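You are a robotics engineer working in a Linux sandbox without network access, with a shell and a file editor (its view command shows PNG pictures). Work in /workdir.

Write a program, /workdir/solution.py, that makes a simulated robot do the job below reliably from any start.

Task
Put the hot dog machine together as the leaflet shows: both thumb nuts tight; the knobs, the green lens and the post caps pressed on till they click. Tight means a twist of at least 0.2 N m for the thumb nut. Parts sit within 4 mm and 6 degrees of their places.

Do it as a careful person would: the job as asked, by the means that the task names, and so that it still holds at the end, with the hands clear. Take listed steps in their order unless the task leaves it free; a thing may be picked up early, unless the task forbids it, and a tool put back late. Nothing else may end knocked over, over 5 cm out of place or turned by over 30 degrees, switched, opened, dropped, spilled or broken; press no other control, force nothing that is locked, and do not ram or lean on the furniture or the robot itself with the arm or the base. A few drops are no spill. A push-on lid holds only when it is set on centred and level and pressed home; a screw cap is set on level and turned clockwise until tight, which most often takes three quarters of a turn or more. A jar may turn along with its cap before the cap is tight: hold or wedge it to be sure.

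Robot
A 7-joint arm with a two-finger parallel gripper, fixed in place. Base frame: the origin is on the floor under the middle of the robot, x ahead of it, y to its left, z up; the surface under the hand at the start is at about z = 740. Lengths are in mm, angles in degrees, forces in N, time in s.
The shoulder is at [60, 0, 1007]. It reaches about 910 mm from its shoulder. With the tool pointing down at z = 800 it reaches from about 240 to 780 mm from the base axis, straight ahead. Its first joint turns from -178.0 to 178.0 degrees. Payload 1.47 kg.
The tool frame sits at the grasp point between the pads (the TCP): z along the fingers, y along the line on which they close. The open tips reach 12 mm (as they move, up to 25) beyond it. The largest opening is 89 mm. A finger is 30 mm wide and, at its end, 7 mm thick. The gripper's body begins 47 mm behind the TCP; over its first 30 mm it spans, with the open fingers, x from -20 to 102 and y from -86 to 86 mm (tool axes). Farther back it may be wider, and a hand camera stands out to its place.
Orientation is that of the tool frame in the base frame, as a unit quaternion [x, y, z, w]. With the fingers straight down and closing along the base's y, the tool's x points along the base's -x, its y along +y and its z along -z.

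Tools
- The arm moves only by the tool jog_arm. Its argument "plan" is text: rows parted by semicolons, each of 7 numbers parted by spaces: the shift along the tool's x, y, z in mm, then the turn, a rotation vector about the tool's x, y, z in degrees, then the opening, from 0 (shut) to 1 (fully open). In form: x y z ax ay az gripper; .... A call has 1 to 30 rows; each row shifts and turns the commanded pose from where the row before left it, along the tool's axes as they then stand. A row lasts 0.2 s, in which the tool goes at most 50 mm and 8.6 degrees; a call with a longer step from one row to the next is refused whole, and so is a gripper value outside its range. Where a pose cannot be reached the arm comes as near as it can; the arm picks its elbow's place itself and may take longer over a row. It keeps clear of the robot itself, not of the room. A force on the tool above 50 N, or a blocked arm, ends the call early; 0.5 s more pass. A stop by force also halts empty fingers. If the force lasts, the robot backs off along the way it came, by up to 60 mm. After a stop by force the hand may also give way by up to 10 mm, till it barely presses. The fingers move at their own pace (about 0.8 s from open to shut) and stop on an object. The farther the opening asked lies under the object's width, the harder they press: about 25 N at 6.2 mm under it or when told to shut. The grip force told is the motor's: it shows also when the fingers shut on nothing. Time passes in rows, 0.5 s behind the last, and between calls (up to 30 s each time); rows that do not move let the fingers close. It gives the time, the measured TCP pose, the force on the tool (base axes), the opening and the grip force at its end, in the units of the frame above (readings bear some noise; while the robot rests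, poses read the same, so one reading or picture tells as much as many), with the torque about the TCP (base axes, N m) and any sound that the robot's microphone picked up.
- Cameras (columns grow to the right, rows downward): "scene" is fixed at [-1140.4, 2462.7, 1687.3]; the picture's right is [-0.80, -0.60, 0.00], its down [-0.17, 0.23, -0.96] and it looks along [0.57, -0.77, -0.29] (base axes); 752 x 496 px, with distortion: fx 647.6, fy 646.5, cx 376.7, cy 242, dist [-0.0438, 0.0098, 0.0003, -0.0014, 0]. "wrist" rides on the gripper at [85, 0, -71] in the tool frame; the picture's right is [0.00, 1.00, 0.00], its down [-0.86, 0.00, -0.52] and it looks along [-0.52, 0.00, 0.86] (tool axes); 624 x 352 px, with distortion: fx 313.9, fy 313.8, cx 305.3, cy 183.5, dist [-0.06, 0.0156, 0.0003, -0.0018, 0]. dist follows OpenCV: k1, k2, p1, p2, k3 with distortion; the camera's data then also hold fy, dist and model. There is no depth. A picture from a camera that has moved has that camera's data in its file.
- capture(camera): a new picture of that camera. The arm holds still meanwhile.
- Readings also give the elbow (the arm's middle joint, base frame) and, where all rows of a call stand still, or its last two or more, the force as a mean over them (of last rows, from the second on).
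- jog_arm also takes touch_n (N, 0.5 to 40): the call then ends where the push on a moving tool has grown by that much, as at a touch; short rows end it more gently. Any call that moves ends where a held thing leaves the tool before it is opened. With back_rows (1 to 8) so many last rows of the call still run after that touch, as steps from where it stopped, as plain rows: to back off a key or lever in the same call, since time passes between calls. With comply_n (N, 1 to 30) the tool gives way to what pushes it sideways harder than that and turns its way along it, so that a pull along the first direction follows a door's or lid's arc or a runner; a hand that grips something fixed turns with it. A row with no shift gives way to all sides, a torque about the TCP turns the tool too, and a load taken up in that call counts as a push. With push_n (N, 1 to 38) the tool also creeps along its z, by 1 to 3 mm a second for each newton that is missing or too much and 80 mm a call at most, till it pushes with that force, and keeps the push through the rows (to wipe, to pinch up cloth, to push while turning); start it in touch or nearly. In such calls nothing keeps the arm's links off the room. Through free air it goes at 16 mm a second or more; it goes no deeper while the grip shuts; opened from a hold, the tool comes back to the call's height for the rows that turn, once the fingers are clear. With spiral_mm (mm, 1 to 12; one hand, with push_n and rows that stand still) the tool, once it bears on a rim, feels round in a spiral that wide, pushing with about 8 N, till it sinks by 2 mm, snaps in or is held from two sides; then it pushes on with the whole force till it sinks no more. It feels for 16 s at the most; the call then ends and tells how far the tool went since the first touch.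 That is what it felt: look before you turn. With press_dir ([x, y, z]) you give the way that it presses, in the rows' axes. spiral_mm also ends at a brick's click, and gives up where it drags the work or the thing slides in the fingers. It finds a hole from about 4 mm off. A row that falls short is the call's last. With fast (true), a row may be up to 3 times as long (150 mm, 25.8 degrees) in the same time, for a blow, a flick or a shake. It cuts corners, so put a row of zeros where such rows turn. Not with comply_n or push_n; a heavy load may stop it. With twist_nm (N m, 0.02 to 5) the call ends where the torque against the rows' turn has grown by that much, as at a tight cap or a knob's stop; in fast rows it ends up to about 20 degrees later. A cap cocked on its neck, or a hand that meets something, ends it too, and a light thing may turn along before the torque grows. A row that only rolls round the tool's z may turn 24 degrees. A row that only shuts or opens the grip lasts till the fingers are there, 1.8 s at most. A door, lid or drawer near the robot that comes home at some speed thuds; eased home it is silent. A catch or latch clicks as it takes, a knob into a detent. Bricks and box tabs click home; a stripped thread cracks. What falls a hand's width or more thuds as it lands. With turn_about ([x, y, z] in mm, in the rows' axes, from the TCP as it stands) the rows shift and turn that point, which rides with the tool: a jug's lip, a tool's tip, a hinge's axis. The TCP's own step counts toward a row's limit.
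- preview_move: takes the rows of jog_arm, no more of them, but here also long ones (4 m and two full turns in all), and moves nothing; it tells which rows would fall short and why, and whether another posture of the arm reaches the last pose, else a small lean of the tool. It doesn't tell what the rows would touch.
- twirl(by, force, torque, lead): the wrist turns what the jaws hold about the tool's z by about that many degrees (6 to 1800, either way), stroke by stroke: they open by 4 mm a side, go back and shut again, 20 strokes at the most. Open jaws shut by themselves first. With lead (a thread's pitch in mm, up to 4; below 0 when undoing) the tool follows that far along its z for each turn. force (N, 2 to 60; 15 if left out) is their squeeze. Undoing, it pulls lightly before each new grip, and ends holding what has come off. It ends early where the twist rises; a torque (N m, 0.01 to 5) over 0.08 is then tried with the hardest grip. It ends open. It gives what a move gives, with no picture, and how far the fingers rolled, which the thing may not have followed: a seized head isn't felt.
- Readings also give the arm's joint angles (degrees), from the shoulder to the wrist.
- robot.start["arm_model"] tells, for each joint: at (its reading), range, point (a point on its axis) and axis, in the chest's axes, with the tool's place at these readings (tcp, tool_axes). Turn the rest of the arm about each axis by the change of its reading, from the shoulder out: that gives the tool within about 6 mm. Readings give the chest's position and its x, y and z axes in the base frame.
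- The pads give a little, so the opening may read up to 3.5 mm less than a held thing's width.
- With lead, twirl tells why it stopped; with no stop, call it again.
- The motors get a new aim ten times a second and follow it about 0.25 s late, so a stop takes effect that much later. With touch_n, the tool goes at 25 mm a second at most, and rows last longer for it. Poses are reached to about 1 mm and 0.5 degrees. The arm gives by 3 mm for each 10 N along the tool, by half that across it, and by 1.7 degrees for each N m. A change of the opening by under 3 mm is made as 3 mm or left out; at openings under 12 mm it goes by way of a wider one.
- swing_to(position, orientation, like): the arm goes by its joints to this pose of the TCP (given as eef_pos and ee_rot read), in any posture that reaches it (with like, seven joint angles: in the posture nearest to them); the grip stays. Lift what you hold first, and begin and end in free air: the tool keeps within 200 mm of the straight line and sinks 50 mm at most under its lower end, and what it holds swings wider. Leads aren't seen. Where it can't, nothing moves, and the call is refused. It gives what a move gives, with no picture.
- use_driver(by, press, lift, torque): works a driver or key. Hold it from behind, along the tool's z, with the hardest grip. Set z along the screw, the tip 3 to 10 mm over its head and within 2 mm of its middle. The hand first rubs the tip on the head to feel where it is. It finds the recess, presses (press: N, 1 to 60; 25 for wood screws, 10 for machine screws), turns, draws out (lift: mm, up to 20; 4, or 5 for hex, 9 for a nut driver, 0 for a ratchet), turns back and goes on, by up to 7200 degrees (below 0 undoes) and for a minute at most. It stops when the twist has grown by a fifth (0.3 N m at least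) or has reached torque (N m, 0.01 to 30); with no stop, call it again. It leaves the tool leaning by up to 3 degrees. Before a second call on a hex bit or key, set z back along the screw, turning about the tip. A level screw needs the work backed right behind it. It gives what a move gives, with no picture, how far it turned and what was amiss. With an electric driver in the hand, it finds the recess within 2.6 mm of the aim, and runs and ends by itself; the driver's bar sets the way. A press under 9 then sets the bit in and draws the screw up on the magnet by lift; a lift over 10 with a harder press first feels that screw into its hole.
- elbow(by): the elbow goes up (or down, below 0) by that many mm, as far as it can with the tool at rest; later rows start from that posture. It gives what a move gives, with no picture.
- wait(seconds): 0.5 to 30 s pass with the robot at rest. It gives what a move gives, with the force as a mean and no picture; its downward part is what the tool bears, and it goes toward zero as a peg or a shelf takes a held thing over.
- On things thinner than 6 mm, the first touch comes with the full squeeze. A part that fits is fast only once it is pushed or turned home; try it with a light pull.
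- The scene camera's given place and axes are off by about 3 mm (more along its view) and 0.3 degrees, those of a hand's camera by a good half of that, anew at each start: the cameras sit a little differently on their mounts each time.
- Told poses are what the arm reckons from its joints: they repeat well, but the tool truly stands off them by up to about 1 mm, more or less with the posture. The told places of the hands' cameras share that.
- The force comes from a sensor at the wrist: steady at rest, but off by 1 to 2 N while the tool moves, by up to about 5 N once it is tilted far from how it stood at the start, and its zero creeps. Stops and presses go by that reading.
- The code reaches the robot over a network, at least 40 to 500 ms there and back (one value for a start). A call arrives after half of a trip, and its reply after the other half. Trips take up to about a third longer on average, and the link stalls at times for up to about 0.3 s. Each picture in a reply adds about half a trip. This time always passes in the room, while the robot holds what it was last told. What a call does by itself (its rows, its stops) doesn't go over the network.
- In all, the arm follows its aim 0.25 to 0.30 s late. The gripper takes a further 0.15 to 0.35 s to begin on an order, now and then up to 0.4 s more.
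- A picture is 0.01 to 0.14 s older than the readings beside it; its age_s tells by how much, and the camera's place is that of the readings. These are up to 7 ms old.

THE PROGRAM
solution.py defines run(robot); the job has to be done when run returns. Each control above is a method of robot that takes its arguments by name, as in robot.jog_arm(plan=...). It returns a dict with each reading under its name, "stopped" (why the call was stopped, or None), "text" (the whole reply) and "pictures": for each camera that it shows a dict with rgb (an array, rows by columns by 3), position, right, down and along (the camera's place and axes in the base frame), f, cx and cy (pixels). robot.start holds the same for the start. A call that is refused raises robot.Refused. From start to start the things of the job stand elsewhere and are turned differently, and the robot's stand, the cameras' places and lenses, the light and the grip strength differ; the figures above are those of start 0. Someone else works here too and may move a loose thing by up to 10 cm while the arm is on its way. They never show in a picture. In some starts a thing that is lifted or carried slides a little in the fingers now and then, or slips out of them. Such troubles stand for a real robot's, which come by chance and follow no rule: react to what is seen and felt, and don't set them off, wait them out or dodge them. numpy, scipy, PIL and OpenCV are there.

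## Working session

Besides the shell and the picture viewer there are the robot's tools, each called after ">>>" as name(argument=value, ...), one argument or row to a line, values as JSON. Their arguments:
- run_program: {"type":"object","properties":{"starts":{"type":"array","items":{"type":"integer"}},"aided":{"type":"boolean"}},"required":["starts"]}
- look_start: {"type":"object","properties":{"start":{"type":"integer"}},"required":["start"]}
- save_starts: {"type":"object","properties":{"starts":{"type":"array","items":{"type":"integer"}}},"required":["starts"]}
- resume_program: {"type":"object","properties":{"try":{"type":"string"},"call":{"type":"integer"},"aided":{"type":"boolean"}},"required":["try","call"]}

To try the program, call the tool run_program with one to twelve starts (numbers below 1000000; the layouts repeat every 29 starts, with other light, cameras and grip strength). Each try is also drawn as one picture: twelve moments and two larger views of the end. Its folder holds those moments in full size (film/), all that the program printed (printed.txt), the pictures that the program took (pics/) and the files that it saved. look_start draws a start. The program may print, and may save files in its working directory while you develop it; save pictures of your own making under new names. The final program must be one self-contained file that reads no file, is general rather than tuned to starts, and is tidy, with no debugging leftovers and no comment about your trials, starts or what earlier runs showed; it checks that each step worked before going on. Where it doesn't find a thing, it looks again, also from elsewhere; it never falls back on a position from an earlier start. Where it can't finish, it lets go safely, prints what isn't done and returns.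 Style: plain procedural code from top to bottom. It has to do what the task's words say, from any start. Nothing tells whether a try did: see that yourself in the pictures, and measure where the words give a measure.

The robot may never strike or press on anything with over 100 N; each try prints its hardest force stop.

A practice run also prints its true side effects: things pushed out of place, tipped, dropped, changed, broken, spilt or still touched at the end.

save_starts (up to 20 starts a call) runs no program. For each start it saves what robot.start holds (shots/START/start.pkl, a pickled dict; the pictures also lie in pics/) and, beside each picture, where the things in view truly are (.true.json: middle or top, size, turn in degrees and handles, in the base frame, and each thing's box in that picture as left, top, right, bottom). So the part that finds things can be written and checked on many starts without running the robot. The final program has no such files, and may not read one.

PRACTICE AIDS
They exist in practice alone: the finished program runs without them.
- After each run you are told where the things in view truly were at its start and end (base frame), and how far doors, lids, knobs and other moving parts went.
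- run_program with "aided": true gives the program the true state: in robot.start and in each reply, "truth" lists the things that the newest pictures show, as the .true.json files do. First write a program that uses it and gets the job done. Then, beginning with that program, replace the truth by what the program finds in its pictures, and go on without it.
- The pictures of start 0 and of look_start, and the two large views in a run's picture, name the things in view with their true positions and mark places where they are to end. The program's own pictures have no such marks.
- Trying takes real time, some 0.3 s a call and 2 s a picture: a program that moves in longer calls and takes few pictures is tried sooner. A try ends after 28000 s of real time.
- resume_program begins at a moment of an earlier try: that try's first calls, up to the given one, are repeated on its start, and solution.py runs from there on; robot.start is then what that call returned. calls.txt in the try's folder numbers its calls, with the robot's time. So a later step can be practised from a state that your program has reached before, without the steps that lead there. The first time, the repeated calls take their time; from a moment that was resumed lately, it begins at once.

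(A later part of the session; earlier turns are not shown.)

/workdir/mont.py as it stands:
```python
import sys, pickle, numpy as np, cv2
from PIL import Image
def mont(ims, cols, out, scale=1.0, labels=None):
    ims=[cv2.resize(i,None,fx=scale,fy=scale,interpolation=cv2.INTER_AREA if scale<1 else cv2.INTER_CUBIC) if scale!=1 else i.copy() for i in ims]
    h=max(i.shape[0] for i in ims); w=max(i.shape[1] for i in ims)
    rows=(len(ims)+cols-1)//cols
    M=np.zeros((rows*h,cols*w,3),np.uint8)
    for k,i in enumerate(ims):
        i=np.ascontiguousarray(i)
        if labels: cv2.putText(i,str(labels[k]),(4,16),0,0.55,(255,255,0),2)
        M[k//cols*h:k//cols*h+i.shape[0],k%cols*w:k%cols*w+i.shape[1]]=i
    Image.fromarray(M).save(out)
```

```bash
cd /workdir && ls -la . src runs && cat src/a_shapes.py
```

```text
.:
total 120
drwxr-xr-x  8 agent agent 4096 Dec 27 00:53 .
drwxr-xr-x 22 root  root  4096 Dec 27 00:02 ..
-rw-r--r--  1 agent agent 3644 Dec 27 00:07 base.py
-rw-r--r--  1 agent agent 1271 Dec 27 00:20 body.py
-rw-r--r--  1 agent agent 2921 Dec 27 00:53 dev.py
-rw-r--r--  1 agent agent 2068 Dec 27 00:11 geo.py
-rw-r--r--  1 agent agent  647 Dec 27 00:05 mont.py
-rw-r--r--  1 agent agent 7237 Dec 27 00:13 off.py
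drwxr-xr-x  2 agent agent 4096 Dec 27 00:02 pics
drwxr-xr-x 28 agent agent 4096 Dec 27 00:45 runs
drwxr-xr-x 31 agent agent 4096 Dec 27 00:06 shots
-rw-r--r--  1 agent agent  431 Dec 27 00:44 solution.py
drwxr-xr-x  2 agent agent 4096 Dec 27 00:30 src
drwxr-xr-x  3 agent agent 4096 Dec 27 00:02 start0
-rw-r--r--  1 agent agent 1248 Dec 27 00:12 t1.py
-rw-r--r--  1 agent agent 2361 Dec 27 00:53 t10.py
-rw-r--r--  1 agent agent 1521 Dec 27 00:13 t2.py
-rw-r--r--  1 agent agent 2448 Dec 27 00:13 t3.py
-rw-r--r--  1 agent agent  897 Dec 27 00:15 t4.py
-rw-r--r--  1 agent agent  222 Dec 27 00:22 t5.py
-rw-r--r--  1 agent agent  309 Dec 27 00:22 t6.py
-rw-r--r--  1 agent agent  722 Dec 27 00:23 t7.py
-rw-r--r--  1 agent agent  626 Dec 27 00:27 t8.py
-rw-r--r--  1 agent agent 1442 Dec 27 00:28 t9.py
drwxr-xr-x  2 agent agent 4096 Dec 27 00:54 tmp
-rw-r--r--  1 agent agent 7308 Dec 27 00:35 trial.py
-rw-r--r--  1 agent agent  431 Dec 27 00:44 tw.py

runs:
total 112
drwxr-xr-x 28 agent agent 4096 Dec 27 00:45 .
drwxr-xr-x  8 agent agent 4096 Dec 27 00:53 ..
drwxr-xr-x  3 agent agent 4096 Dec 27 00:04 002_start1
drwxr-xr-x  4 agent agent 4096 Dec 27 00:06 004_start0
drwxr-xr-x  4 agent agent 4096 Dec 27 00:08 005_start0
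drwxr-xr-x  4 agent agent 4096 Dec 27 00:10 006_start18
drwxr-xr-x  4 agent agent 4096 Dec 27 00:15 007_start18
drwxr-xr-x  4 agent agent 4096 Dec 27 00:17 008_start18
drwxr-xr-x  4 agent agent 4096 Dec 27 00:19 009_start29
drwxr-xr-x  4 agent agent 4096 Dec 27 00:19 009_start30
drwxr-xr-x  4 agent agent 4096 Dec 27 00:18 009_start34
drwxr-xr-x  4 agent agent 4096 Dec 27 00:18 009_start45
drwxr-xr-x  4 agent agent 4096 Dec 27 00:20 010_start31
drwxr-xr-x  4 agent agent 4096 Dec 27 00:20 010_start34
drwxr-xr-x  4 agent agent 4096 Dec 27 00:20 010_start38
drwxr-xr-x  4 agent agent 4096 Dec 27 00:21 010_start40
drwxr-xr-x  4 agent agent 4096 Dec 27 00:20 010_start43
drwxr-xr-x  4 agent agent 4096 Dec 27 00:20 010_start48
drwxr-xr-x  4 agent agent 4096 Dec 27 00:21 010_start49
drwxr-xr-x  4 agent agent 4096 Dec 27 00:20 010_start51
drwxr-xr-x  4 agent agent 4096 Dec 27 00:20 010_start52
drwxr-xr-x  4 agent agent 4096 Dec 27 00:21 010_start53
drwxr-xr-x  4 agent agent 4096 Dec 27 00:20 010_start54
drwxr-xr-x  4 agent agent 4096 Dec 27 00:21 010_start57
drwxr-xr-x  4 agent agent 4096 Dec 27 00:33 011_start2
drwxr-xr-x  4 agent agent 4096 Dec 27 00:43 012_start1
drwxr-xr-x  4 agent agent 4096 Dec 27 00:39 012_start2
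drwxr-xr-x  4 agent agent 4096 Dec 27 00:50 013_start1

src:
total 40
drwxr-xr-x 2 agent agent 4096 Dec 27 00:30 .
drwxr-xr-x 8 agent agent 4096 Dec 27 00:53 ..
-rw-r--r-- 1 agent agent 8745 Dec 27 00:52 a_shapes.py
-rw-r--r-- 1 agent agent 5949 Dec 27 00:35 b_arm.py
-rw-r--r-- 1 agent agent 6055 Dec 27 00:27 c_fit.py
-rw-r--r-- 1 agent agent 3248 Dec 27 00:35 e_plan.py
"""Puts the hot dog machine together in the order of its leaflet, by the wrist camera and by touch.

Lengths are in mm, angles in degrees, and a pose is a 4 x 4 matrix in the base frame.
"""
from itertools import product
from types import SimpleNamespace

import cv2
import numpy as np
from scipy.spatial.transform import Rotation

TABLE = 740.0
SHOULDER = np.array([60.0, 0.0, 1007.0])
FULL_OPENING = 89.0
CAMERA = np.array([85.0, 0.0, -71.0])

now = SimpleNamespace()


# ---------------------------------------------------------------- poses

def shift(x=0.0, y=0.0, z=0.0):
    pose = np.eye(4)
    pose[:3, 3] = x, y, z
    return pose


def turn(x=0.0, y=0.0, z=0.0):
    pose = np.eye(4)
    pose[:3, :3] = cv2.Rodrigues(np.radians([x, y, z]))[0]
    return pose


def frame(x=0.0, y=0.0, z=0.0, yaw=0.0):
    return shift(x, y, z) @ turn(z=yaw)


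def step_pose(step):
    return shift(*step[:3]) @ turn(*step[3:])


def step_between(start, end):
    """Shift and rotation vector that lead from one pose to another, in the first one's axes."""
    change = np.linalg.inv(start) @ end
    return np.r_[change[:3, 3], Rotation.from_matrix(change[:3, :3]).as_rotvec(degrees=True)]


def moved(pose, points):
    return points @ pose[:3, :3].T + pose[:3, 3]


def yaw_of(pose):
    return np.degrees(np.arctan2(pose[1, 0], pose[0, 0]))


def wrapped(angle):
    return (angle + 180) % 360 - 180


def bearing(point):
    """Direction of a point as seen from the shoulder."""
    return np.degrees(np.arctan2(point[1] - SHOULDER[1], point[0] - SHOULDER[0]))


def apart(a, b):
    return np.linalg.norm(a[:2, 3] - b[:2, 3])


def downward(side, pitch=0.0, roll=0.0):
    """Fingers down with the camera toward side; pitch swings the fingers toward the camera's side."""
    return turn(z=side) @ turn(x=180) @ turn(y=pitch) @ turn(x=roll)


# ---------------------------------------------------------------- shapes
# A shape is a list of solids (axis, low corner, high corner): boxes have no axis, cylinders have one.

def box(x0, x1, y0, y1, z0, z1):
    corners = np.array([[x0, y0, z0], [x1, y1, z1]], float)
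    return None, corners.min(0), corners.max(0)


def peg(radius, z0, z1, x=0.0, y=0.0):
    return (2,) + box(x - radius, x + radius, y - radius, y + radius, z0, z1)[1:]


def rod(radius, x0, x1):
    return (0,) + box(x0, x1, -radius, radius, -radius, radius)[1:]


def walls(outer, inner, z0, z1):
    """Four walls between two rectangles, each given as x0, x1, y0, y1."""
    return [box(outer[0], inner[0], outer[2], outer[3], z0, z1), box(inner[1], outer[1], outer[2], outer[3], z0, z1),
            box(inner[0], inner[1], outer[2], inner[2], z0, z1), box(inner[0], inner[1], inner[3], outer[3], z0, z1)]


def square(x, y, half):
    return x - half, x + half, y - half, y + half


def machine_shape():
    """The origin lies on the table under the middle of the well, and the front panel toward -y."""
    shape = [box(-165, 165, -160, -95, 4, 54.2), box(-125, 125, -95, 95, 4, 50), peg(4, 54.2, 62.6, 0, -138)]
    for s in (-1, 1):
        shape += walls((*sorted((s * 125, s * 165)), -95, 95), (*sorted((s * 128.8, s * 141.8)), -88.8, 88.8), 4, 85.2)
        shape += walls(square(s * 148, -113, 12), square(s * 148, -113, 8.5), 54.2, 75.3)
        shape += [box(-125, 125, s * 85.3, s * 95, 50, 75), peg(3, 85.2, 120.6, s * 150.6),
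                  peg(7.8, 54.2, 57, s * 60, -138), peg(2.9, 57, 68.5, s * 60, -138)]
    return shape


SHAPES = {
    'machine': machine_shape(),
    'tray': walls((-121, 121, -81, 81), (-118, 118, -78, 78), 0, 18) + [box(-38, 38, -6, 6, 2, 26)],
    'strip': [box(-88, 88, -6, 6, 0, 16)] + [box(max(x - 12.2, -88), min(x + 12.2, 88), -6, 6, 16, 28) for x in range(-90, 91, 36)],
    'roller': [rod(12, -107.5, 107.5), rod(4.5, -141, 141), rod(8, -128, -125), rod(8, 125, 128)],
    'cover': [box(-95, 95, -14, 8.5, 0, 23), box(-95, 95, 8.5, 28, 20, 23), peg(3.8, 23, 23)],
    'nut': [peg(13, 0, 14), peg(3.9, 14, 14)],
    'lens': [peg(8, 0, 14)],
    'knob': [peg(17, 0, 18), peg(11, 18, 20)],
    'post': [box(-8, 8, -8, 8, 0, 20), peg(9, 20, 150)],
    'pane': [box(-148, 148, -2, 2, 0, 112)],
    'cap': [peg(13, 0, 16)],
    'holder': [box(-205, 205, -18, 18, 0, 8), box(-75, 75, -24, 24, 0, 8)],
    'stand': [peg(80, 0, 400)],
}


def tip_depth(opening):
    """How far the finger tips reach beyond the TCP."""
    return np.interp(opening, [0, 13, 27, 40, 53, 70, 89], [24.5, 25, 25, 24.4, 22.4, 18.5, 12])


def hand_shape(opening):
    tip, pad = tip_depth(opening), opening / 2
    shape = [box(-38, 38, -max(56, pad + 42), max(56, pad + 42), -130, -47), box(38, 104, -22, 22, -105, -58),
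             box(-60, -38, -20, 20, -115, -62), box(-65, 65, -65, 65, -260, -130)]
    for s in (-1, 1):
        shape += [box(-15, 15, s * pad, s * (pad + 7), tip - 38, tip), box(-11, 11, s * pad, s * (pad + 12.5), tip - 38, tip - 12),
                  box(-16, 16, s * (pad + 4), s * (pad + 24), -47, tip - 36)]
    return shape


def distance_to(shape, points):
    """How far each point is from the shape; below zero inside it."""
    nearest = np.full(len(points), np.inf)
    for axis, low, high in shape:
        half, offset = (high - low) / 2, np.abs(points - (low + high) / 2).T
        if axis is None:
            over = offset - half[:, None]
        else:
            over = np.array([offset[axis] - half[axis], np.hypot(offset[axis - 1], offset[axis - 2]) - half[axis - 1]])
        nearest = np.minimum(nearest, np.sqrt((np.maximum(over, 0) ** 2).sum(0)) + np.minimum(over.max(0), 0))
    return nearest


def hidden(shape, points, eye, swell=-0.15):
    """Which points lie behind the shape as seen from the eye."""
    found = np.zeros(len(points), bool)
    for axis, low, high in shape:
        half = (high - low) / 2 + swell
        if half.min() <= 0:
            continue
        start, way = (points - (low + high) / 2) / half, (eye - points) / half + 1e-9
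        ends = np.array([(-1 - start) / way, (1 - start) / way])
        enter, leave = ends.min(0).max(1), ends.max(0).min(1)
        if axis is not None:
            start, way = np.delete(start, axis, 1), np.delete(way, axis, 1)
            a, b, c = (way ** 2).sum(1), (start * way).sum(1), (start ** 2).sum(1) - 1
            root = np.sqrt(np.maximum(b * b - a * c, 0))
            enter, leave = np.maximum(enter, (-b - root) / a), np.minimum(leave, (-b + root) / a)
        found |= np.minimum(leave, 1) > np.maximum(enter, 0)
    return found


def edge_points(shape, eye):
    """Points on the edges and outlines that the eye sees, with the edge's direction at each."""
    units, rows = np.eye(3), []
    for axis, low, high in shape:
        middle, half = (low + high) / 2, (high - low) / 2
        for a in range(3) if axis is None else [axis]:
            u, v, w = units[a], units[(a + 1) % 3], units[(a + 2) % 3]
            count = int(half[a] / 1.25)
            line = middle + np.outer((np.arange(count) + 0.5) / max(count, 1) * 2 - 1, u * half)
            if axis is None:
                rows += [(line + (s * v + t * w) * half, u, s * v, t * w) for s, t in product((-1, 1), repeat=2) if count > 1]
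                continue
            radius = half @ v
            angle = np.linspace(0, 2 * np.pi, max(12, int(radius * 4)), endpoint=False)
            out = np.outer(np.cos(angle), v) + np.outer(np.sin(angle), w)
            rows += [(middle + s * u * half + radius * out, np.cross(u, out), s * u, 0 * u) for s in ((-1, 1) if half[a] else (1,))]
            sight = complex((eye - middle) @ v, (eye - middle) @ w)
            for s in (-1, 1) if abs(sight) > 1.1 * radius else ():
                graze = np.angle(sight) + s * np.arccos(radius / abs(sight))
                rows.append((line + radius * (np.cos(graze) * v + np.sin(graze) * w), u, 0 * u, 0 * u))
    points, along, one, other = (np.vstack([np.broadcast_to(row[i], row[0].shape) for row in rows]) for i in range(4))
    keep = ~hidden(shape, points, eye)
    for probe in (one - other, other - one, one + other):
        keep &= (distance_to(shape, points + 0.3 * probe) > 0) | ~other.any(1)
    return points[keep], along[keep]


def skin_points(shape, spacing):
    """Points all over the surfaces of a shape."""
    clouds = []
    for axis, low, high in shape:
        unit = np.stack(np.meshgrid(*[np.linspace(-1, 1, int(size / spacing) + 2) for size in high - low]), -1).reshape(-1, 3)
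        unit = unit[np.abs(unit).max(1) == 1]
        if axis is not None:
            across = np.arange(3) != axis
            unit[:, across] /= np.maximum(np.linalg.norm(unit[:, across], axis=1, keepdims=True), 1)
        clouds.append((low + high) / 2 + unit * (high - low) / 2)
    return np.vstack(clouds)
```

```bash
cd /workdir && cat src/b_arm.py src/c_fit.py
```

```text
# ---------------------------------------------------------------- arm

class Mishap(Exception):
    """A step did not go as it should."""


def tool_pose():
    pose = shift(*now.reply['eef_pos'])
    pose[:3, :3] = Rotation.from_quat(now.reply['ee_rot']).as_matrix()
    return pose


def jog(steps, **options):
    """Runs rows with the present grip and keeps track of the pose that the arm has been told."""
    for first in range(0, len(steps), 30):
        rows = np.round(steps[first:first + 30], 3)
        plan = '; '.join(' '.join('%.3f' % value for value in (*row, now.grip / FULL_OPENING)) for row in rows)
        now.reply = now.robot.jog_arm(plan=plan, **options)
        for row in rows:
            now.aim = now.aim @ step_pose(row)
        if now.reply['stopped'] or 'out of reach' in now.reply['text']:
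            now.aim = tool_pose()
            return False
    return True


def follow(poses, stride=45.0, **options):
    """Goes through the poses in straight lines; tells whether it got to the last one."""
    steps, here = [], now.aim
    for goal in poses:
        whole = step_between(here, goal)
        count = int(max(np.linalg.norm(whole[:3]) / stride, np.linalg.norm(whole[3:]) / 8)) + 1
        for left in range(count, 0, -1):
            steps.append(step_between(here, goal) / left)
            here = here @ step_pose(steps[-1])
    return jog(steps, **options)


def set_grip(opening):
    now.grip = min(opening, FULL_OPENING)
    jog([np.zeros(6)] * 2)


def feel_down(depth, force=5.0, stride=3.0):
    """Goes straight down till something is felt; tells whether that happened."""
    start = now.aim
    if follow([shift(z=-depth) @ start], stride, touch_n=force):
        return False
    now.aim = shift(z=tool_pose()[2, 3] - start[2, 3]) @ start
    return True


def wrist_distance(pose):
    """How far the wrist's centre is from the shoulder with the tool at this pose."""
    out = pose[:3, 3] - 247 * pose[:3, 2] - SHOULDER
    crank = np.r_[out[:2], 0]
    crank -= (crank @ pose[:3, 2]) * pose[:3, 2]
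    return np.linalg.norm(out - 76 * crank / np.linalg.norm(crank))


def wrist_roll(pose):
    """The camera's side, counted from straight outward."""
    return wrapped(yaw_of(pose) - bearing(pose[:3, 3] - 247 * pose[:3, 2]))


def in_reach(pose, spare=0.0):
    return 132 + spare < wrist_distance(pose) < 642 - spare and abs(wrist_roll(pose)) < 171 - spare / 2


def drawn_in(pose):
    """The pose, shifted toward or away from the shoulder till the arm reaches it."""
    for _ in range(40):
        distance = wrist_distance(pose)
        if 132 < distance < 642:
            break
        pose = frame(yaw=bearing(pose[:3, 3])) @ shift(5 if distance < 300 else -5) @ frame(yaw=-bearing(pose[:3, 3])) @ pose
    return pose


def swing(goal):
    """Goes to a pose by the joints, with the elbow up and the wrist unwound."""
    like = [bearing(goal[:3, 3]), 0, 0, 90, 0, 90, -wrist_roll(goal)]
    now.reply = now.robot.swing_to(position=goal[:3, 3].tolist(), orientation=Rotation.from_matrix(goal[:3, :3]).as_quat().tolist(),
                                   like=[float(angle) for angle in like])
    now.aim = tool_pose() if now.reply['stopped'] else goal


# ---------------------------------------------------------------- free room

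def hand_points(opening):
    shape = hand_shape(opening)
    fingers = [solid for solid in shape if solid[2][2] > -5]
    return np.vstack([skin_points(shape, 13), skin_points(fingers, 5)])


def clearance(pose, points, without=None, enough=15.0):
    """How near points that ride on the pose come to the things around."""
    points, nearest = moved(pose, points), enough
    for thing in now.things:
        if thing is not without and thing is not now.held:
            shape, local = SHAPES[thing.kind], moved(np.linalg.inv(thing.pose), points)
            low, high = np.min([solid[1] for solid in shape], 0), np.max([solid[2] for solid in shape], 0)
            local = local[((local > low - nearest) & (local < high + nearest)).all(1)]
            if len(local):
                nearest = min(nearest, distance_to(shape, local).min())
    return nearest


def arc(start, goal, height):
    """Poses that rise, swing round the shoulder at the height, and come down at the goal."""
    ends = []
    for pose in (start, goal):
        side = bearing(pose[:3, 3] - 247 * pose[:3, 2]) + wrist_roll(pose)
        tilt = step_between(downward(side), pose)[3:]
        angle = bearing(pose[:3, 3])
        ends.append(np.r_[angle, np.linalg.norm(pose[:2, 3] - SHOULDER[:2]), angle + wrapped(side - wrist_roll(pose) - angle) + wrist_roll(pose), tilt])
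    change = np.abs(ends[1] - ends[0])
    count = int(max(np.radians(change[0]) * max(ends[0][1], ends[1][1]) / 30, change[1] / 30, change[2:].max() / 7)) + 2
    path = [shift(z=z - start[2, 3]) @ start for z in np.arange(start[2, 3], height, 30)[1:]]
    for angle, radius, side, *tilt in np.linspace(ends[0], ends[1], count):
        spot = moved(frame(*SHOULDER[:2], height, angle), np.array([radius, 0, 0]))
        path.append(shift(*spot) @ downward(side) @ turn(*tilt))
    down = [shift(z=z - goal[2, 3]) @ goal for z in np.arange(goal[2, 3], height, 30)[:0:-1]]
    return [drawn_in(pose) for pose in path], [drawn_in(pose) for pose in down] + [goal]


def travel(goal):
    """Takes the hand, and what it holds, to the goal by the lowest way that clears everything."""
    points = hand_points(now.reply['opening'])
    if now.held:
        points = np.vstack([points, moved(now.grasp, skin_points(SHAPES[now.held.kind], 8))])
    lowest = max(now.aim[2, 3], goal[2, 3])
    for height in np.arange(lowest, max(lowest + 1, 1180), 10):
        path, down = arc(now.aim, goal, height)
        if all(clearance(pose, points) > 12 for pose in path if pose[2, 3] > height - 0.1):
            break
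    if not follow(path + down):
        raise Mishap('the arm was stopped on its way')


# ---------------------------------------------------------------- pictures

def take_view():
    picture = now.robot.capture(camera='wrist')['pictures']['wrist']
    return make_view(picture, tool_pose(), now.reply['opening'])


def make_view(picture, tool, opening):
    camera = shift(*picture['position'])
    camera[:3, :3] = Rotation.from_matrix(np.array([picture['right'], picture['down'], picture['along']]).T).as_matrix()
    image = cv2.GaussianBlur(np.asarray(picture['rgb'], np.float32), (0, 0), 0.6)
    return SimpleNamespace(image=image, camera=camera, tool=tool, opening=opening, focal=np.array([picture['f'], picture['fy']]),
                           centre=np.array([picture['cx'], picture['cy']]), bend=picture['dist'])


def eye_of(view):
    return (view.camera @ now.mount)[:3, 3]


def project(view, points, mount=None):
    """Where points show in the picture; those behind the camera or far aside land outside it."""
    local = moved(np.linalg.inv(view.camera @ (now.mount if mount is None else mount)), points)
    depth = np.maximum(local[..., 2], 1e-3)
    x, y = np.clip(local[..., 0] / depth, -1.6, 1.6), np.clip(local[..., 1] / depth, -1.2, 1.2)
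    k1, k2, p1, p2 = view.bend[:4]
    r2 = x * x + y * y
    scale = 1 + k1 * r2 + k2 * r2 * r2
    bent = np.stack([x * scale + 2 * p1 * x * y + p2 * (r2 + 2 * x * x), y * scale + 2 * p2 * x * y + p1 * (r2 + 2 * y * y)], -1)
    return bent * view.focal + view.centre


def sample(image, pixels, smooth=cv2.INTER_LINEAR):
    return cv2.remap(image, pixels.astype(np.float32), None, smooth, borderMode=cv2.BORDER_REPLICATE)


def in_sight(view, points, thing=None):
    """Which points are in the picture and hidden neither by the fingers nor by another thing."""
    pixels, eye = project(view, points), eye_of(view)
    seen = (pixels > 3).all(1) & (pixels < np.array(view.image.shape[1::-1]) - 4).all(1)
    screens = [(hand_shape(view.opening)[4:], view.tool, 0.0 if thing is now.held and thing else 1.5)]
    screens += [(SHAPES[other.kind], view.tool @ now.grasp if other is now.held else other.pose, -0.15)
                for other in now.things if other is not thing and other.kind not in ('stand', 'pane')]
    for shape, pose, swell in screens:
        back = np.linalg.inv(pose)
        seen[seen] = ~hidden(shape, moved(back, points[seen]), moved(back, eye), swell)
    return seen


def match_edges(view, points, along, window):
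    """The nearest clear edge in the picture across each point: its pixel, its normal and how clear it is."""
    pixels = project(view, points)
    tangent = project(view, points + 0.5 * along) - pixels
    normal = tangent[:, ::-1] * [-1, 1] / (np.linalg.norm(tangent, axis=1, keepdims=True) + 1e-9)
    offsets = np.arange(-window - 1, window + 1.01, 0.25)
    profile = sample(view.image, pixels[:, None] + offsets[:, None] * normal[:, None], cv2.INTER_CUBIC)
    slope, offsets = profile[:, 4:] - profile[:, :-4], offsets[2:-2]
    total, count = slope.copy(), np.ones(len(points))
    for k in (-2, -1, 1, 2):
        same = (np.linalg.norm(np.roll(points, k, 0) - points, axis=1) < 3.3 * abs(k)) & ((np.roll(along, k, 0) * along).sum(1) > 0.8)
        total += np.roll(slope, k, 0) * same[:, None, None]
        count += same
    strength = np.linalg.norm(total, axis=2) / count[:, None]
    left, middle, right = strength[:, :-2], strength[:, 1:-1], strength[:, 2:]
    peaks = np.where((middle >= left) & (middle > right), middle, 0)
    best = np.arange(len(points)), (np.sqrt(peaks) * np.exp(-(offsets[1:-1] / window) ** 2)).argmax(1)
    fine = np.clip(0.5 * (left - right)[best] / ((left - 2 * middle + right)[best] - 1e-9), -0.5, 0.5)
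    return pixels + normal * (offsets[1:-1][best[1]] + 0.25 * fine)[:, None], normal, np.clip(peaks[best] / 20, 0, 1)


def fit(views, thing, spread, windows=(5, 3, 2, 1.5), start=None, near=None, mount_spread=np.zeros(6)):
    """The pose at which the thing's edges lie on those in the pictures, and the share of them that do.

    spread tells how far each of its six coordinates may be off, and mount_spread the same for the
    camera on its mount. With near, only the edges round that point count.
    """
    start = thing.pose if start is None else start
    spread = np.r_[spread, mount_spread]
    free, change, mount = np.flatnonzero(spread), np.zeros(12), now.mount
    for window in windows:
        pose, pairs = start @ step_pose(change[:6]), []
        for view in views:
            points, along = edge_points(SHAPES[thing.kind], moved(np.linalg.inv(pose), eye_of(view)))
            seen = in_sight(view, moved(pose, points), thing)
            if seen.sum() > 5:
                pixels, normal, weight = match_edges(view, moved(pose, points[seen]), along[seen] @ pose[:3, :3].T, window)
                focus = np.ones(seen.sum()) if near is None else np.exp(-(np.linalg.norm(moved(pose, points[seen]) - near, axis=1) / 130) ** 2)
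                pairs.append((view, points[seen], pixels, normal, weight, focus))
        if not pairs:
            return start, 0.0

        def misses(values):
            return np.concatenate([((project(view, moved(start @ step_pose(values[:6]), points), mount @ step_pose(values[6:])) - pixels) * normal).sum(1)
                                   for view, points, pixels, normal, _, _ in pairs])

        weight, focus = (np.concatenate([pair[i] for pair in pairs]) for i in (4, 5))
        for _ in range(3):
            miss = misses(change)
            slopes = np.array([(misses(change + 1e-3 * np.eye(12)[i]) - miss) / 1e-3 for i in free])
            trust = weight * focus / (1 + (4 * miss / window) ** 2)
            change[free] -= np.linalg.solve(slopes * trust @ slopes.T + np.diag(spread[free] ** -2.0),
                                            slopes @ (trust * miss) + change[free] / spread[free] ** 2)
        now.mount = mount @ step_pose(change[6:])
    on_edge = (np.abs(misses(change)) < 0.8) & (weight > 0.25)
    return start @ step_pose(change[:6]), (on_edge * focus).sum() / max(focus.sum(), 15)
```

```bash
cd /workdir && cat src/e_plan.py trial.py dev.py
```

```text
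# ---------------------------------------------------------------- grips
# The fingers close along a part's y. For each kind: its width there, the spots where the finger tips may
# go (in the part's frame), and the turns about its z that leave it the same.

ANY_TURN = range(0, 360, 15)
GRIPS = {
    'tray': (12, [(0, 0, 9)], (0, 180)),
    'strip': (12, [(24, 0, 13), (-24, 0, 13)], (0, 180)),
    'roller': (24, [(0, 0, -7)], (0, 180)),
    'cover': (42, [(0, 7, 16)], (0,)),
    'nut': (26, [(0, 0, 3)], ANY_TURN),
    'lens': (16, [(0, 0, 3)], ANY_TURN),
    'knob': (34, [(0, 0, 4)], ANY_TURN),
    'post': (18, [(0, 0, 122)], (0,)),
    'pane': (4, [(0, 0, 84)], (0, 180)),
    'cap': (26, [(0, 0, 4)], ANY_TURN),
}


def hand_on(kind, spot, side, pitch=0.0, roll=0.0):
    """The tool's pose in the frame of a part that it grips."""
    lift = 9 * abs(np.sin(np.radians(pitch)))
    return shift(*spot) @ shift(z=lift) @ downward(side, pitch, roll) @ shift(z=-tip_depth(GRIPS[kind][0]))


def best_pose(poses, part, gaps):
    """Of the poses, the handiest for the hand opened round the part: its cost, the pose and the opening."""
    options = []
    for gap in gaps:
        opening = GRIPS[part.kind][0] + 2 * gap
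        points = hand_points(opening)
        for pose in poses:
            room = clearance(pose, points, part) if in_reach(pose, 3) else 0
            if room > 0.5:
                options.append((12 / (1 + room) + 10 / gap + (wrist_roll(pose) / 130) ** 2, pose, opening))
    return min(options, key=lambda option: option[0], default=None)


def plan_grip(part, place, pitches):
    """The handiest grip that suits both the part where it lies and its place."""
    _, spots, turns = GRIPS[part.kind]
    plans = []
    for pitch, spot, side in product(pitches, spots, (0,) if turns is ANY_TURN else (0, 180)):
        if any(plan.cost < 4 + abs(pitch) / 2 for plan in plans):
            break
        hand = hand_on(part.kind, spot, side, pitch)
        pick = best_pose([part.pose @ turn(z=angle) @ hand for angle in (turns if turns is ANY_TURN else (0,))], part, (8, 5, 3.5))
        put = pick and best_pose([place @ turn(z=angle) @ hand for angle in turns], part, (3,))
        if put:
            plans.append(SimpleNamespace(cost=pick[0] + put[0] + abs(pitch) / 2, hand=hand, pick=np.linalg.inv(part.pose) @ pick[1], opening=pick[2],
                                         place=put[1] @ np.linalg.inv(hand)))
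    return min(plans, key=lambda plan: plan.cost, default=None)


def places():
    """Where the parts belong in the machine's frame, in the order of the leaflet."""
    return ([('tray', frame(z=50))]
            + [('strip', frame(s * 135.3, 0, 75, 90)) for s in (-1, 1)]
            + [('roller', frame(0, y, 95)) for y in range(-72, 73, 36)]
            + [('cover', frame(s * 150.6, 0, 85, s * 90)) for s in (-1, 1)]
            + [('nut', frame(s * 150.6, 0, 108)) for s in (-1, 1)]
            + [('lens', frame(0, -138, 54))]
            + [('knob', frame(s * 60, -138, 57)) for s in (-1, 1)]
            + [('post', frame(s * 148, -113, 54, 90 + s * 90)) for s in (-1, 1)]
            + [('pane', frame(0, -113, 75))]
            + [('cap', frame(s * 148, -113, 194)) for s in (-1, 1)])


import pickle
np.set_printoptions(precision=2,suppress=True,linewidth=200)
KIND={'hot dog machine':'machine','grease tray':'tray','steel roller':'roller','bearing strip':'strip','bearing cover':'cover','guard post':'post','guard pane':'pane','thumb nut':'nut','heat knob':'knob','lamp lens':'lens','post cap':'cap','guard rest':'holder'}
def from_truth(t):
    k=KIND.get(t['name'])
    if not k: return None
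    x,y,z=t['centre'];a=t['yaw']
    p={'machine':frame(x,y,740,a)@shift(y=32.5),'strip':frame(x,y,740,a+90),'roller':frame(x,y,z,a),'cover':frame(x,y,740,a+90)@shift(y=-7),'post':frame(x,y,748,a),'pane':frame(x,y,748,a)}.get(k,frame(x,y,740,a))
    return SimpleNamespace(kind=k,pose=p,done=False)
LOG=[]
def shot(tag):
    r=now.robot.capture(camera='wrist');v=make_view(r['pictures']['wrist'],tool_pose(),now.reply['opening'])
    LOG.append(dict(tag=tag,pic=r['pictures']['wrist'],tool=v.tool,opening=v.opening,mount=now.mount,truth=r.get('truth'),
        things=[(t.kind,v.tool@now.grasp if t is now.held else t.pose,t is now.held) for t in now.things]))
    v.truth=r.get('truth');return v
def absorb(truth):
    for t in truth or []:
        o=from_truth(t)
        if o and not any(p.kind==o.kind and apart(p.pose,o.pose)<8 for p in now.things): now.things.append(o)
def cam_at(c,side,pitch):
    R=downward(side,pitch);swing(shift(*(np.array(c)-R[:3,:3]@CAMERA))@R)
def say(tag):
    r=now.reply;t=r['text']
    print('   ',tag,'t%.0f'%r['time_s'],'F',r['contact_force'],'open',r['opening'],'stop',(r['stopped'] or '')[:50],{k:v for k,v in r.items() if k not in ('time_s','eef_pos','ee_rot','contact_force','moment','opening','grasp_force','joint angles','elbow','stopped','text','pictures','truth','mean force') and 'chest' not in k and 'joints' not in k and 'stopped in' not in k})
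def begin(robot):
    now.robot=robot;now.reply=robot.start;now.aim=tool_pose();now.grip=89.;now.mount=np.eye(4);now.held=None
    now.things=[SimpleNamespace(kind='stand',pose=frame(60,0,740))];absorb(robot.start['truth'])
    m=[t for t in now.things if t.kind=='machine'][0];now.machine=m
    th=(yaw_of(m.pose)+180)%180-90
    at=lambda az,r,z:[60+r*np.cos(np.radians(az)),r*np.sin(np.radians(az)),z]
    follow([shift(z=1130-now.aim[2,3])@now.aim])
    for az in (-54,-27,0,27,54):
        cam_at(at(th+az,620,1230),th+az,28);absorb(shot('far').truth)
    vs=[]
    for d,lean,o in ((90,14,50),(0,8,100),(-90,14,50)):
        cam_at(moved(frame(*m.pose[:2,3],1100,th+d),np.array([o,0,0])),th+d,lean);vs.append(shot('cal'));absorb(vs[-1].truth)
    for x,y,side,pitch in ((-150,-60,180,0),(-190,0,th+165-yaw_of(m.pose),14),(-150,-20,th-yaw_of(m.pose),14),(150,-20,th-yaw_of(m.pose),14),(190,-60,0,14)):
        R=downward(yaw_of(m.pose)+side,pitch);P=shift(*(moved(m.pose,np.array([x,y,250.]))-R[:3,:3]@CAMERA))@R
        if in_reach(P) and clearance(P,hand_points(89))>10: travel(P);vs.append(shot('low'))
    m.pose,q=fit(vs,m,[5,5,0,0,0,3],(7,5,4,3,2,1.5,1.5),mount_spread=[2,2,2,.2,.2,.2])
    print('machine',m.pose[:3,3],yaw_of(m.pose),q,step_between(np.eye(4),now.mount),sorted(t.kind for t in now.things))
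ENTRY={'tray':26,'strip':10,'roller':12,'cover':36,'nut':13,'lens':9,'knob':12,'post':22,'pane':130,'cap':11}
def pick(kind,local,pitches=(0,-8,-15,8,15)):
    m=now.machine;place=m.pose@local
    c=[(plan_grip(t,place,pitches),t) for t in now.things if t.kind==kind and not t.done];c=[x for x in c if x[0]]
    if not c: print(kind,'NO PLAN');return None,None
    plan,part=min(c,key=lambda x:x[0].cost)
    print('==',kind,'cost %.1f'%plan.cost,'open',plan.opening,'roll %.0f %.0f'%(wrist_roll(part.pose@plan.pick),wrist_roll(plan.place@plan.hand)),'tilt %.0f'%np.degrees(np.arccos(-plan.hand[2,2])))
    up={'roller':150,'tray':120,'strip':80,'cover':90,'pane':110}.get(kind,60)
    set_grip(89)
    if kind not in ('tray','pane','cap'):
        P=shift(z=ENTRY[kind]+55)@plan.place@plan.hand;travel(P);v=shot('place '+kind)
        p,q=fit([v],m,[1.5,1.5,.5,0,0,.3],(4,3,2,1.5),near=plan.place[:3,3]);print('    local',step_between(plan.place,p@np.linalg.inv(m.pose)@plan.place),'q%.2f'%q)
    P=drawn_in(shift(z=up)@part.pose@plan.pick);travel(P);swing(P);v=shot('hover '+kind)
    p0=part.pose;sp={'post':[3,3,0,1,1,0],'pane':[3,3,0,3,0,1]}.get(kind,[3,3,0,0,0,0 if GRIPS[kind][2] is ANY_TURN else 2])
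    part.pose,q=fit([v],part,sp,(7,5,3,2,1.5));print('    look',step_between(p0,part.pose),'q%.2f'%q)
    goal=part.pose@plan.pick
    if kind in('post','pane'):
        tip=moved(goal,np.array([0,0,25.]));goal=shift(*tip)@downward(yaw_of(goal))@shift(z=-25)
    now.grip=plan.opening;follow([shift(z=34)@goal]);
    if feel_down(34,6,5): say('BUMP')
    set_grip(0);say('grip')
    if abs(now.reply['opening']-GRIPS[kind][0])>3:
        print('    MISSED');set_grip(plan.opening);follow([drawn_in(shift(z=200)@now.aim)]);now.things.remove(part);absorb([t for t in shot('missed').truth if KIND.get(t['name'])==kind]);return pick(kind,local)
    g=np.linalg.inv(tool_pose())@part.pose@plan.pick@np.linalg.inv(plan.hand);nom=np.linalg.inv(plan.hand)
    now.grasp=shift(g[0,3]-nom[0,3],0,g[2,3]-nom[2,3])@nom;now.held=part
    v=shot('grip '+kind);held_fit(v)
    follow([shift(z=35)@now.aim],15)
    return part,plan
def held_fit(v):
    p,q=fit([v],now.held,[2,2,2,1,1,1],(5,3,2,1.5),start=v.tool@now.grasp);print('    held',step_between(v.tool@now.grasp,p),'q%.2f'%q);return np.linalg.inv(v.tool)@p
def bring(part,plan):
    m=now.machine;kind=part.kind
    local=np.linalg.inv(m.pose)@plan.place
    travel(shift(z=ENTRY[kind]+12)@plan.place@np.linalg.inv(now.grasp));v=shot('over '+kind);g=held_fit(v)
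    return plan.place,g
def where(place): return step_between(place,tool_pose()@now.grasp)
def let_go(part,place):
    set_grip(GRIPS[part.kind][0]+7);part.pose=place;part.done=True;now.held=None;say('let go')
    follow([shift(z=70)@now.aim],15);v=shot('done '+part.kind)
    p,q=fit([v],part,[2,2,2,1,1,1],(5,3,2,1.5));print('    seen',step_between(place,p),'q%.2f'%q)
def push(force,rows=8,**kw):
    d=(now.aim[:3,:3].T@[0,0,-1.]).tolist();R=now.aim[:3,:3].copy()
    jog([np.zeros(6)]*rows,push_n=force,press_dir=d,**kw);now.aim=tool_pose();now.aim[:3,:3]=R
def step(kind,local):
    part,plan=pick(kind,local)
    if not part: return
    place,g=bring(part,plan)
    if kind in('strip','post','pane','cover'): now.grasp=shift(0,g[1,3]-now.grasp[1,3],0)@now.grasp
    goal=shift(z=ENTRY[kind]+3)@place@np.linalg.inv(now.grasp);follow([goal])
    hit=feel_down(ENTRY[kind]+3+8,5,2);print('    touch',hit,where(place))
    if kind in('lens','knob','cap'):
        push(30,spiral_mm=3);print('    pushed',where(place));say('push')
    elif kind=='nut':
        push(8,spiral_mm=3);print('    pushed',where(place));say('push');shot('set nut')
        for k in range(3):
            now.reply=now.robot.twirl(by=1800,force=15,torque=0.3,lead=1.0);now.aim=tool_pose();print('    twirl',where(place),now.reply['text'][:400])
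            if now.reply['stopped']: break
    elif where(place)[2]>3:
        shot('stuck '+kind);push(10,spiral_mm=3);print('    pushed',where(place));say('push')
    let_go(part,place)
def run(robot):
    begin(robot)
    try:
        for kind,local in places()[:NSTEP]: step(kind,local)
    finally: pickle.dump(LOG,open('log.pkl','wb'))
NSTEP=20
"""offline helpers: loads the sources into this namespace"""
import glob,pickle,json,os,sys,time
for _f in sorted(glob.glob('/workdir/src/[a-y]_*.py')): exec(compile(open(_f).read(),_f,'exec'))
from mont import mont
np.set_printoptions(precision=2,suppress=True,linewidth=200)
def reset():
    now.mount=np.eye(4);now.things=[];now.held=None
def tpose(st):
    p=shift(*st['eef_pos']);p[:3,:3]=Rotation.from_quat(st['ee_rot']).as_matrix();return p
KIND={'hot dog machine':'machine','grease tray':'tray','steel roller':'roller','bearing strip':'strip','bearing cover':'cover','guard post':'post','guard pane':'pane','thumb nut':'nut','heat knob':'knob','lamp lens':'lens','post cap':'cap','guard rest':'holder'}
def from_truth(t):
    k=KIND.get(t['name'])
    if not k: return None
    x,y,z=t['centre'];a=t['yaw']
    p={'machine':frame(x,y,740,a)@shift(y=32.5),'strip':frame(x,y,740,a+90),'roller':frame(x,y,z,a),'cover':frame(x,y,740,a+90)@shift(y=-7),'post':frame(x,y,748,a),'pane':frame(x,y,748,a)}.get(k,frame(x,y,740,a))
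    return SimpleNamespace(kind=k,pose=p,done=False,raw=t)
def survey_logs():
    for f in sorted(glob.glob('/workdir/runs/009_start*/log.pkl')+glob.glob('/workdir/runs/010_start*/log.pkl')):
        L=pickle.load(open(f,'rb'))['log'];th=[]
        for l in L:
            for t in l['truth'] or []:
                o=from_truth(t)
                if o and not any(p.kind==o.kind and apart(p.pose,o.pose)<8 for p in th): th.append(o)
        vs=[]
        for l in L:
            v=make_view(l['pic'],tpose(l['state']),l['state']['opening']);v.tag=l['tag'];v.q=l['state']['joint angles'];v.rgb=l['pic']['rgb'];vs.append(v)
        yield f.split('/')[-2],vs,th
def overlay(view,things,scale=2,crop=None):
    im=cv2.resize(np.clip(view.image,0,255).astype(np.uint8),None,fx=scale,fy=scale,interpolation=cv2.INTER_CUBIC)
    for t in things:
        P,A=edge_points(SHAPES[t.kind],moved(np.linalg.inv(t.pose),eye_of(view)));P=moved(t.pose,P);s=in_sight(view,P,t)
        for a in project(view,P[s]): cv2.circle(im,tuple(np.round(((a+.5)*scale-.5)*16).astype(int)),9,(0,255,255),-1,cv2.LINE_AA,4)
    return im
reset()
def load_log(run):
    return pickle.load(open(glob.glob('/workdir/runs/%s*/log.pkl'%run)[0],'rb'))
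def restore(l):
    now.mount=l['mount'];v=make_view(l['pic'],l['tool'],l['opening']);now.held=None;now.things=[]
    for k,p,h in l['things']:
        t=SimpleNamespace(kind=k,pose=p,done=False);now.things.append(t)
        if h: now.held=t;now.grasp=np.linalg.inv(v.tool)@p
    return v
def show(run,idx,cols=2,scale=1.5,out='/workdir/tmp/a.png',raw=False):
    L=load_log(run);ims=[];lab=[]
    for i,l in enumerate(L):
        if (i in idx) or any(isinstance(k,str) and k in l['tag'] for k in idx):
            v=restore(l);ims.append(overlay(v,[] if raw else [t for t in now.things if t.kind!='stand'],scale));lab.append('%d %s'%(i,l['tag']))
    mont(ims,cols,out,1,lab)
```

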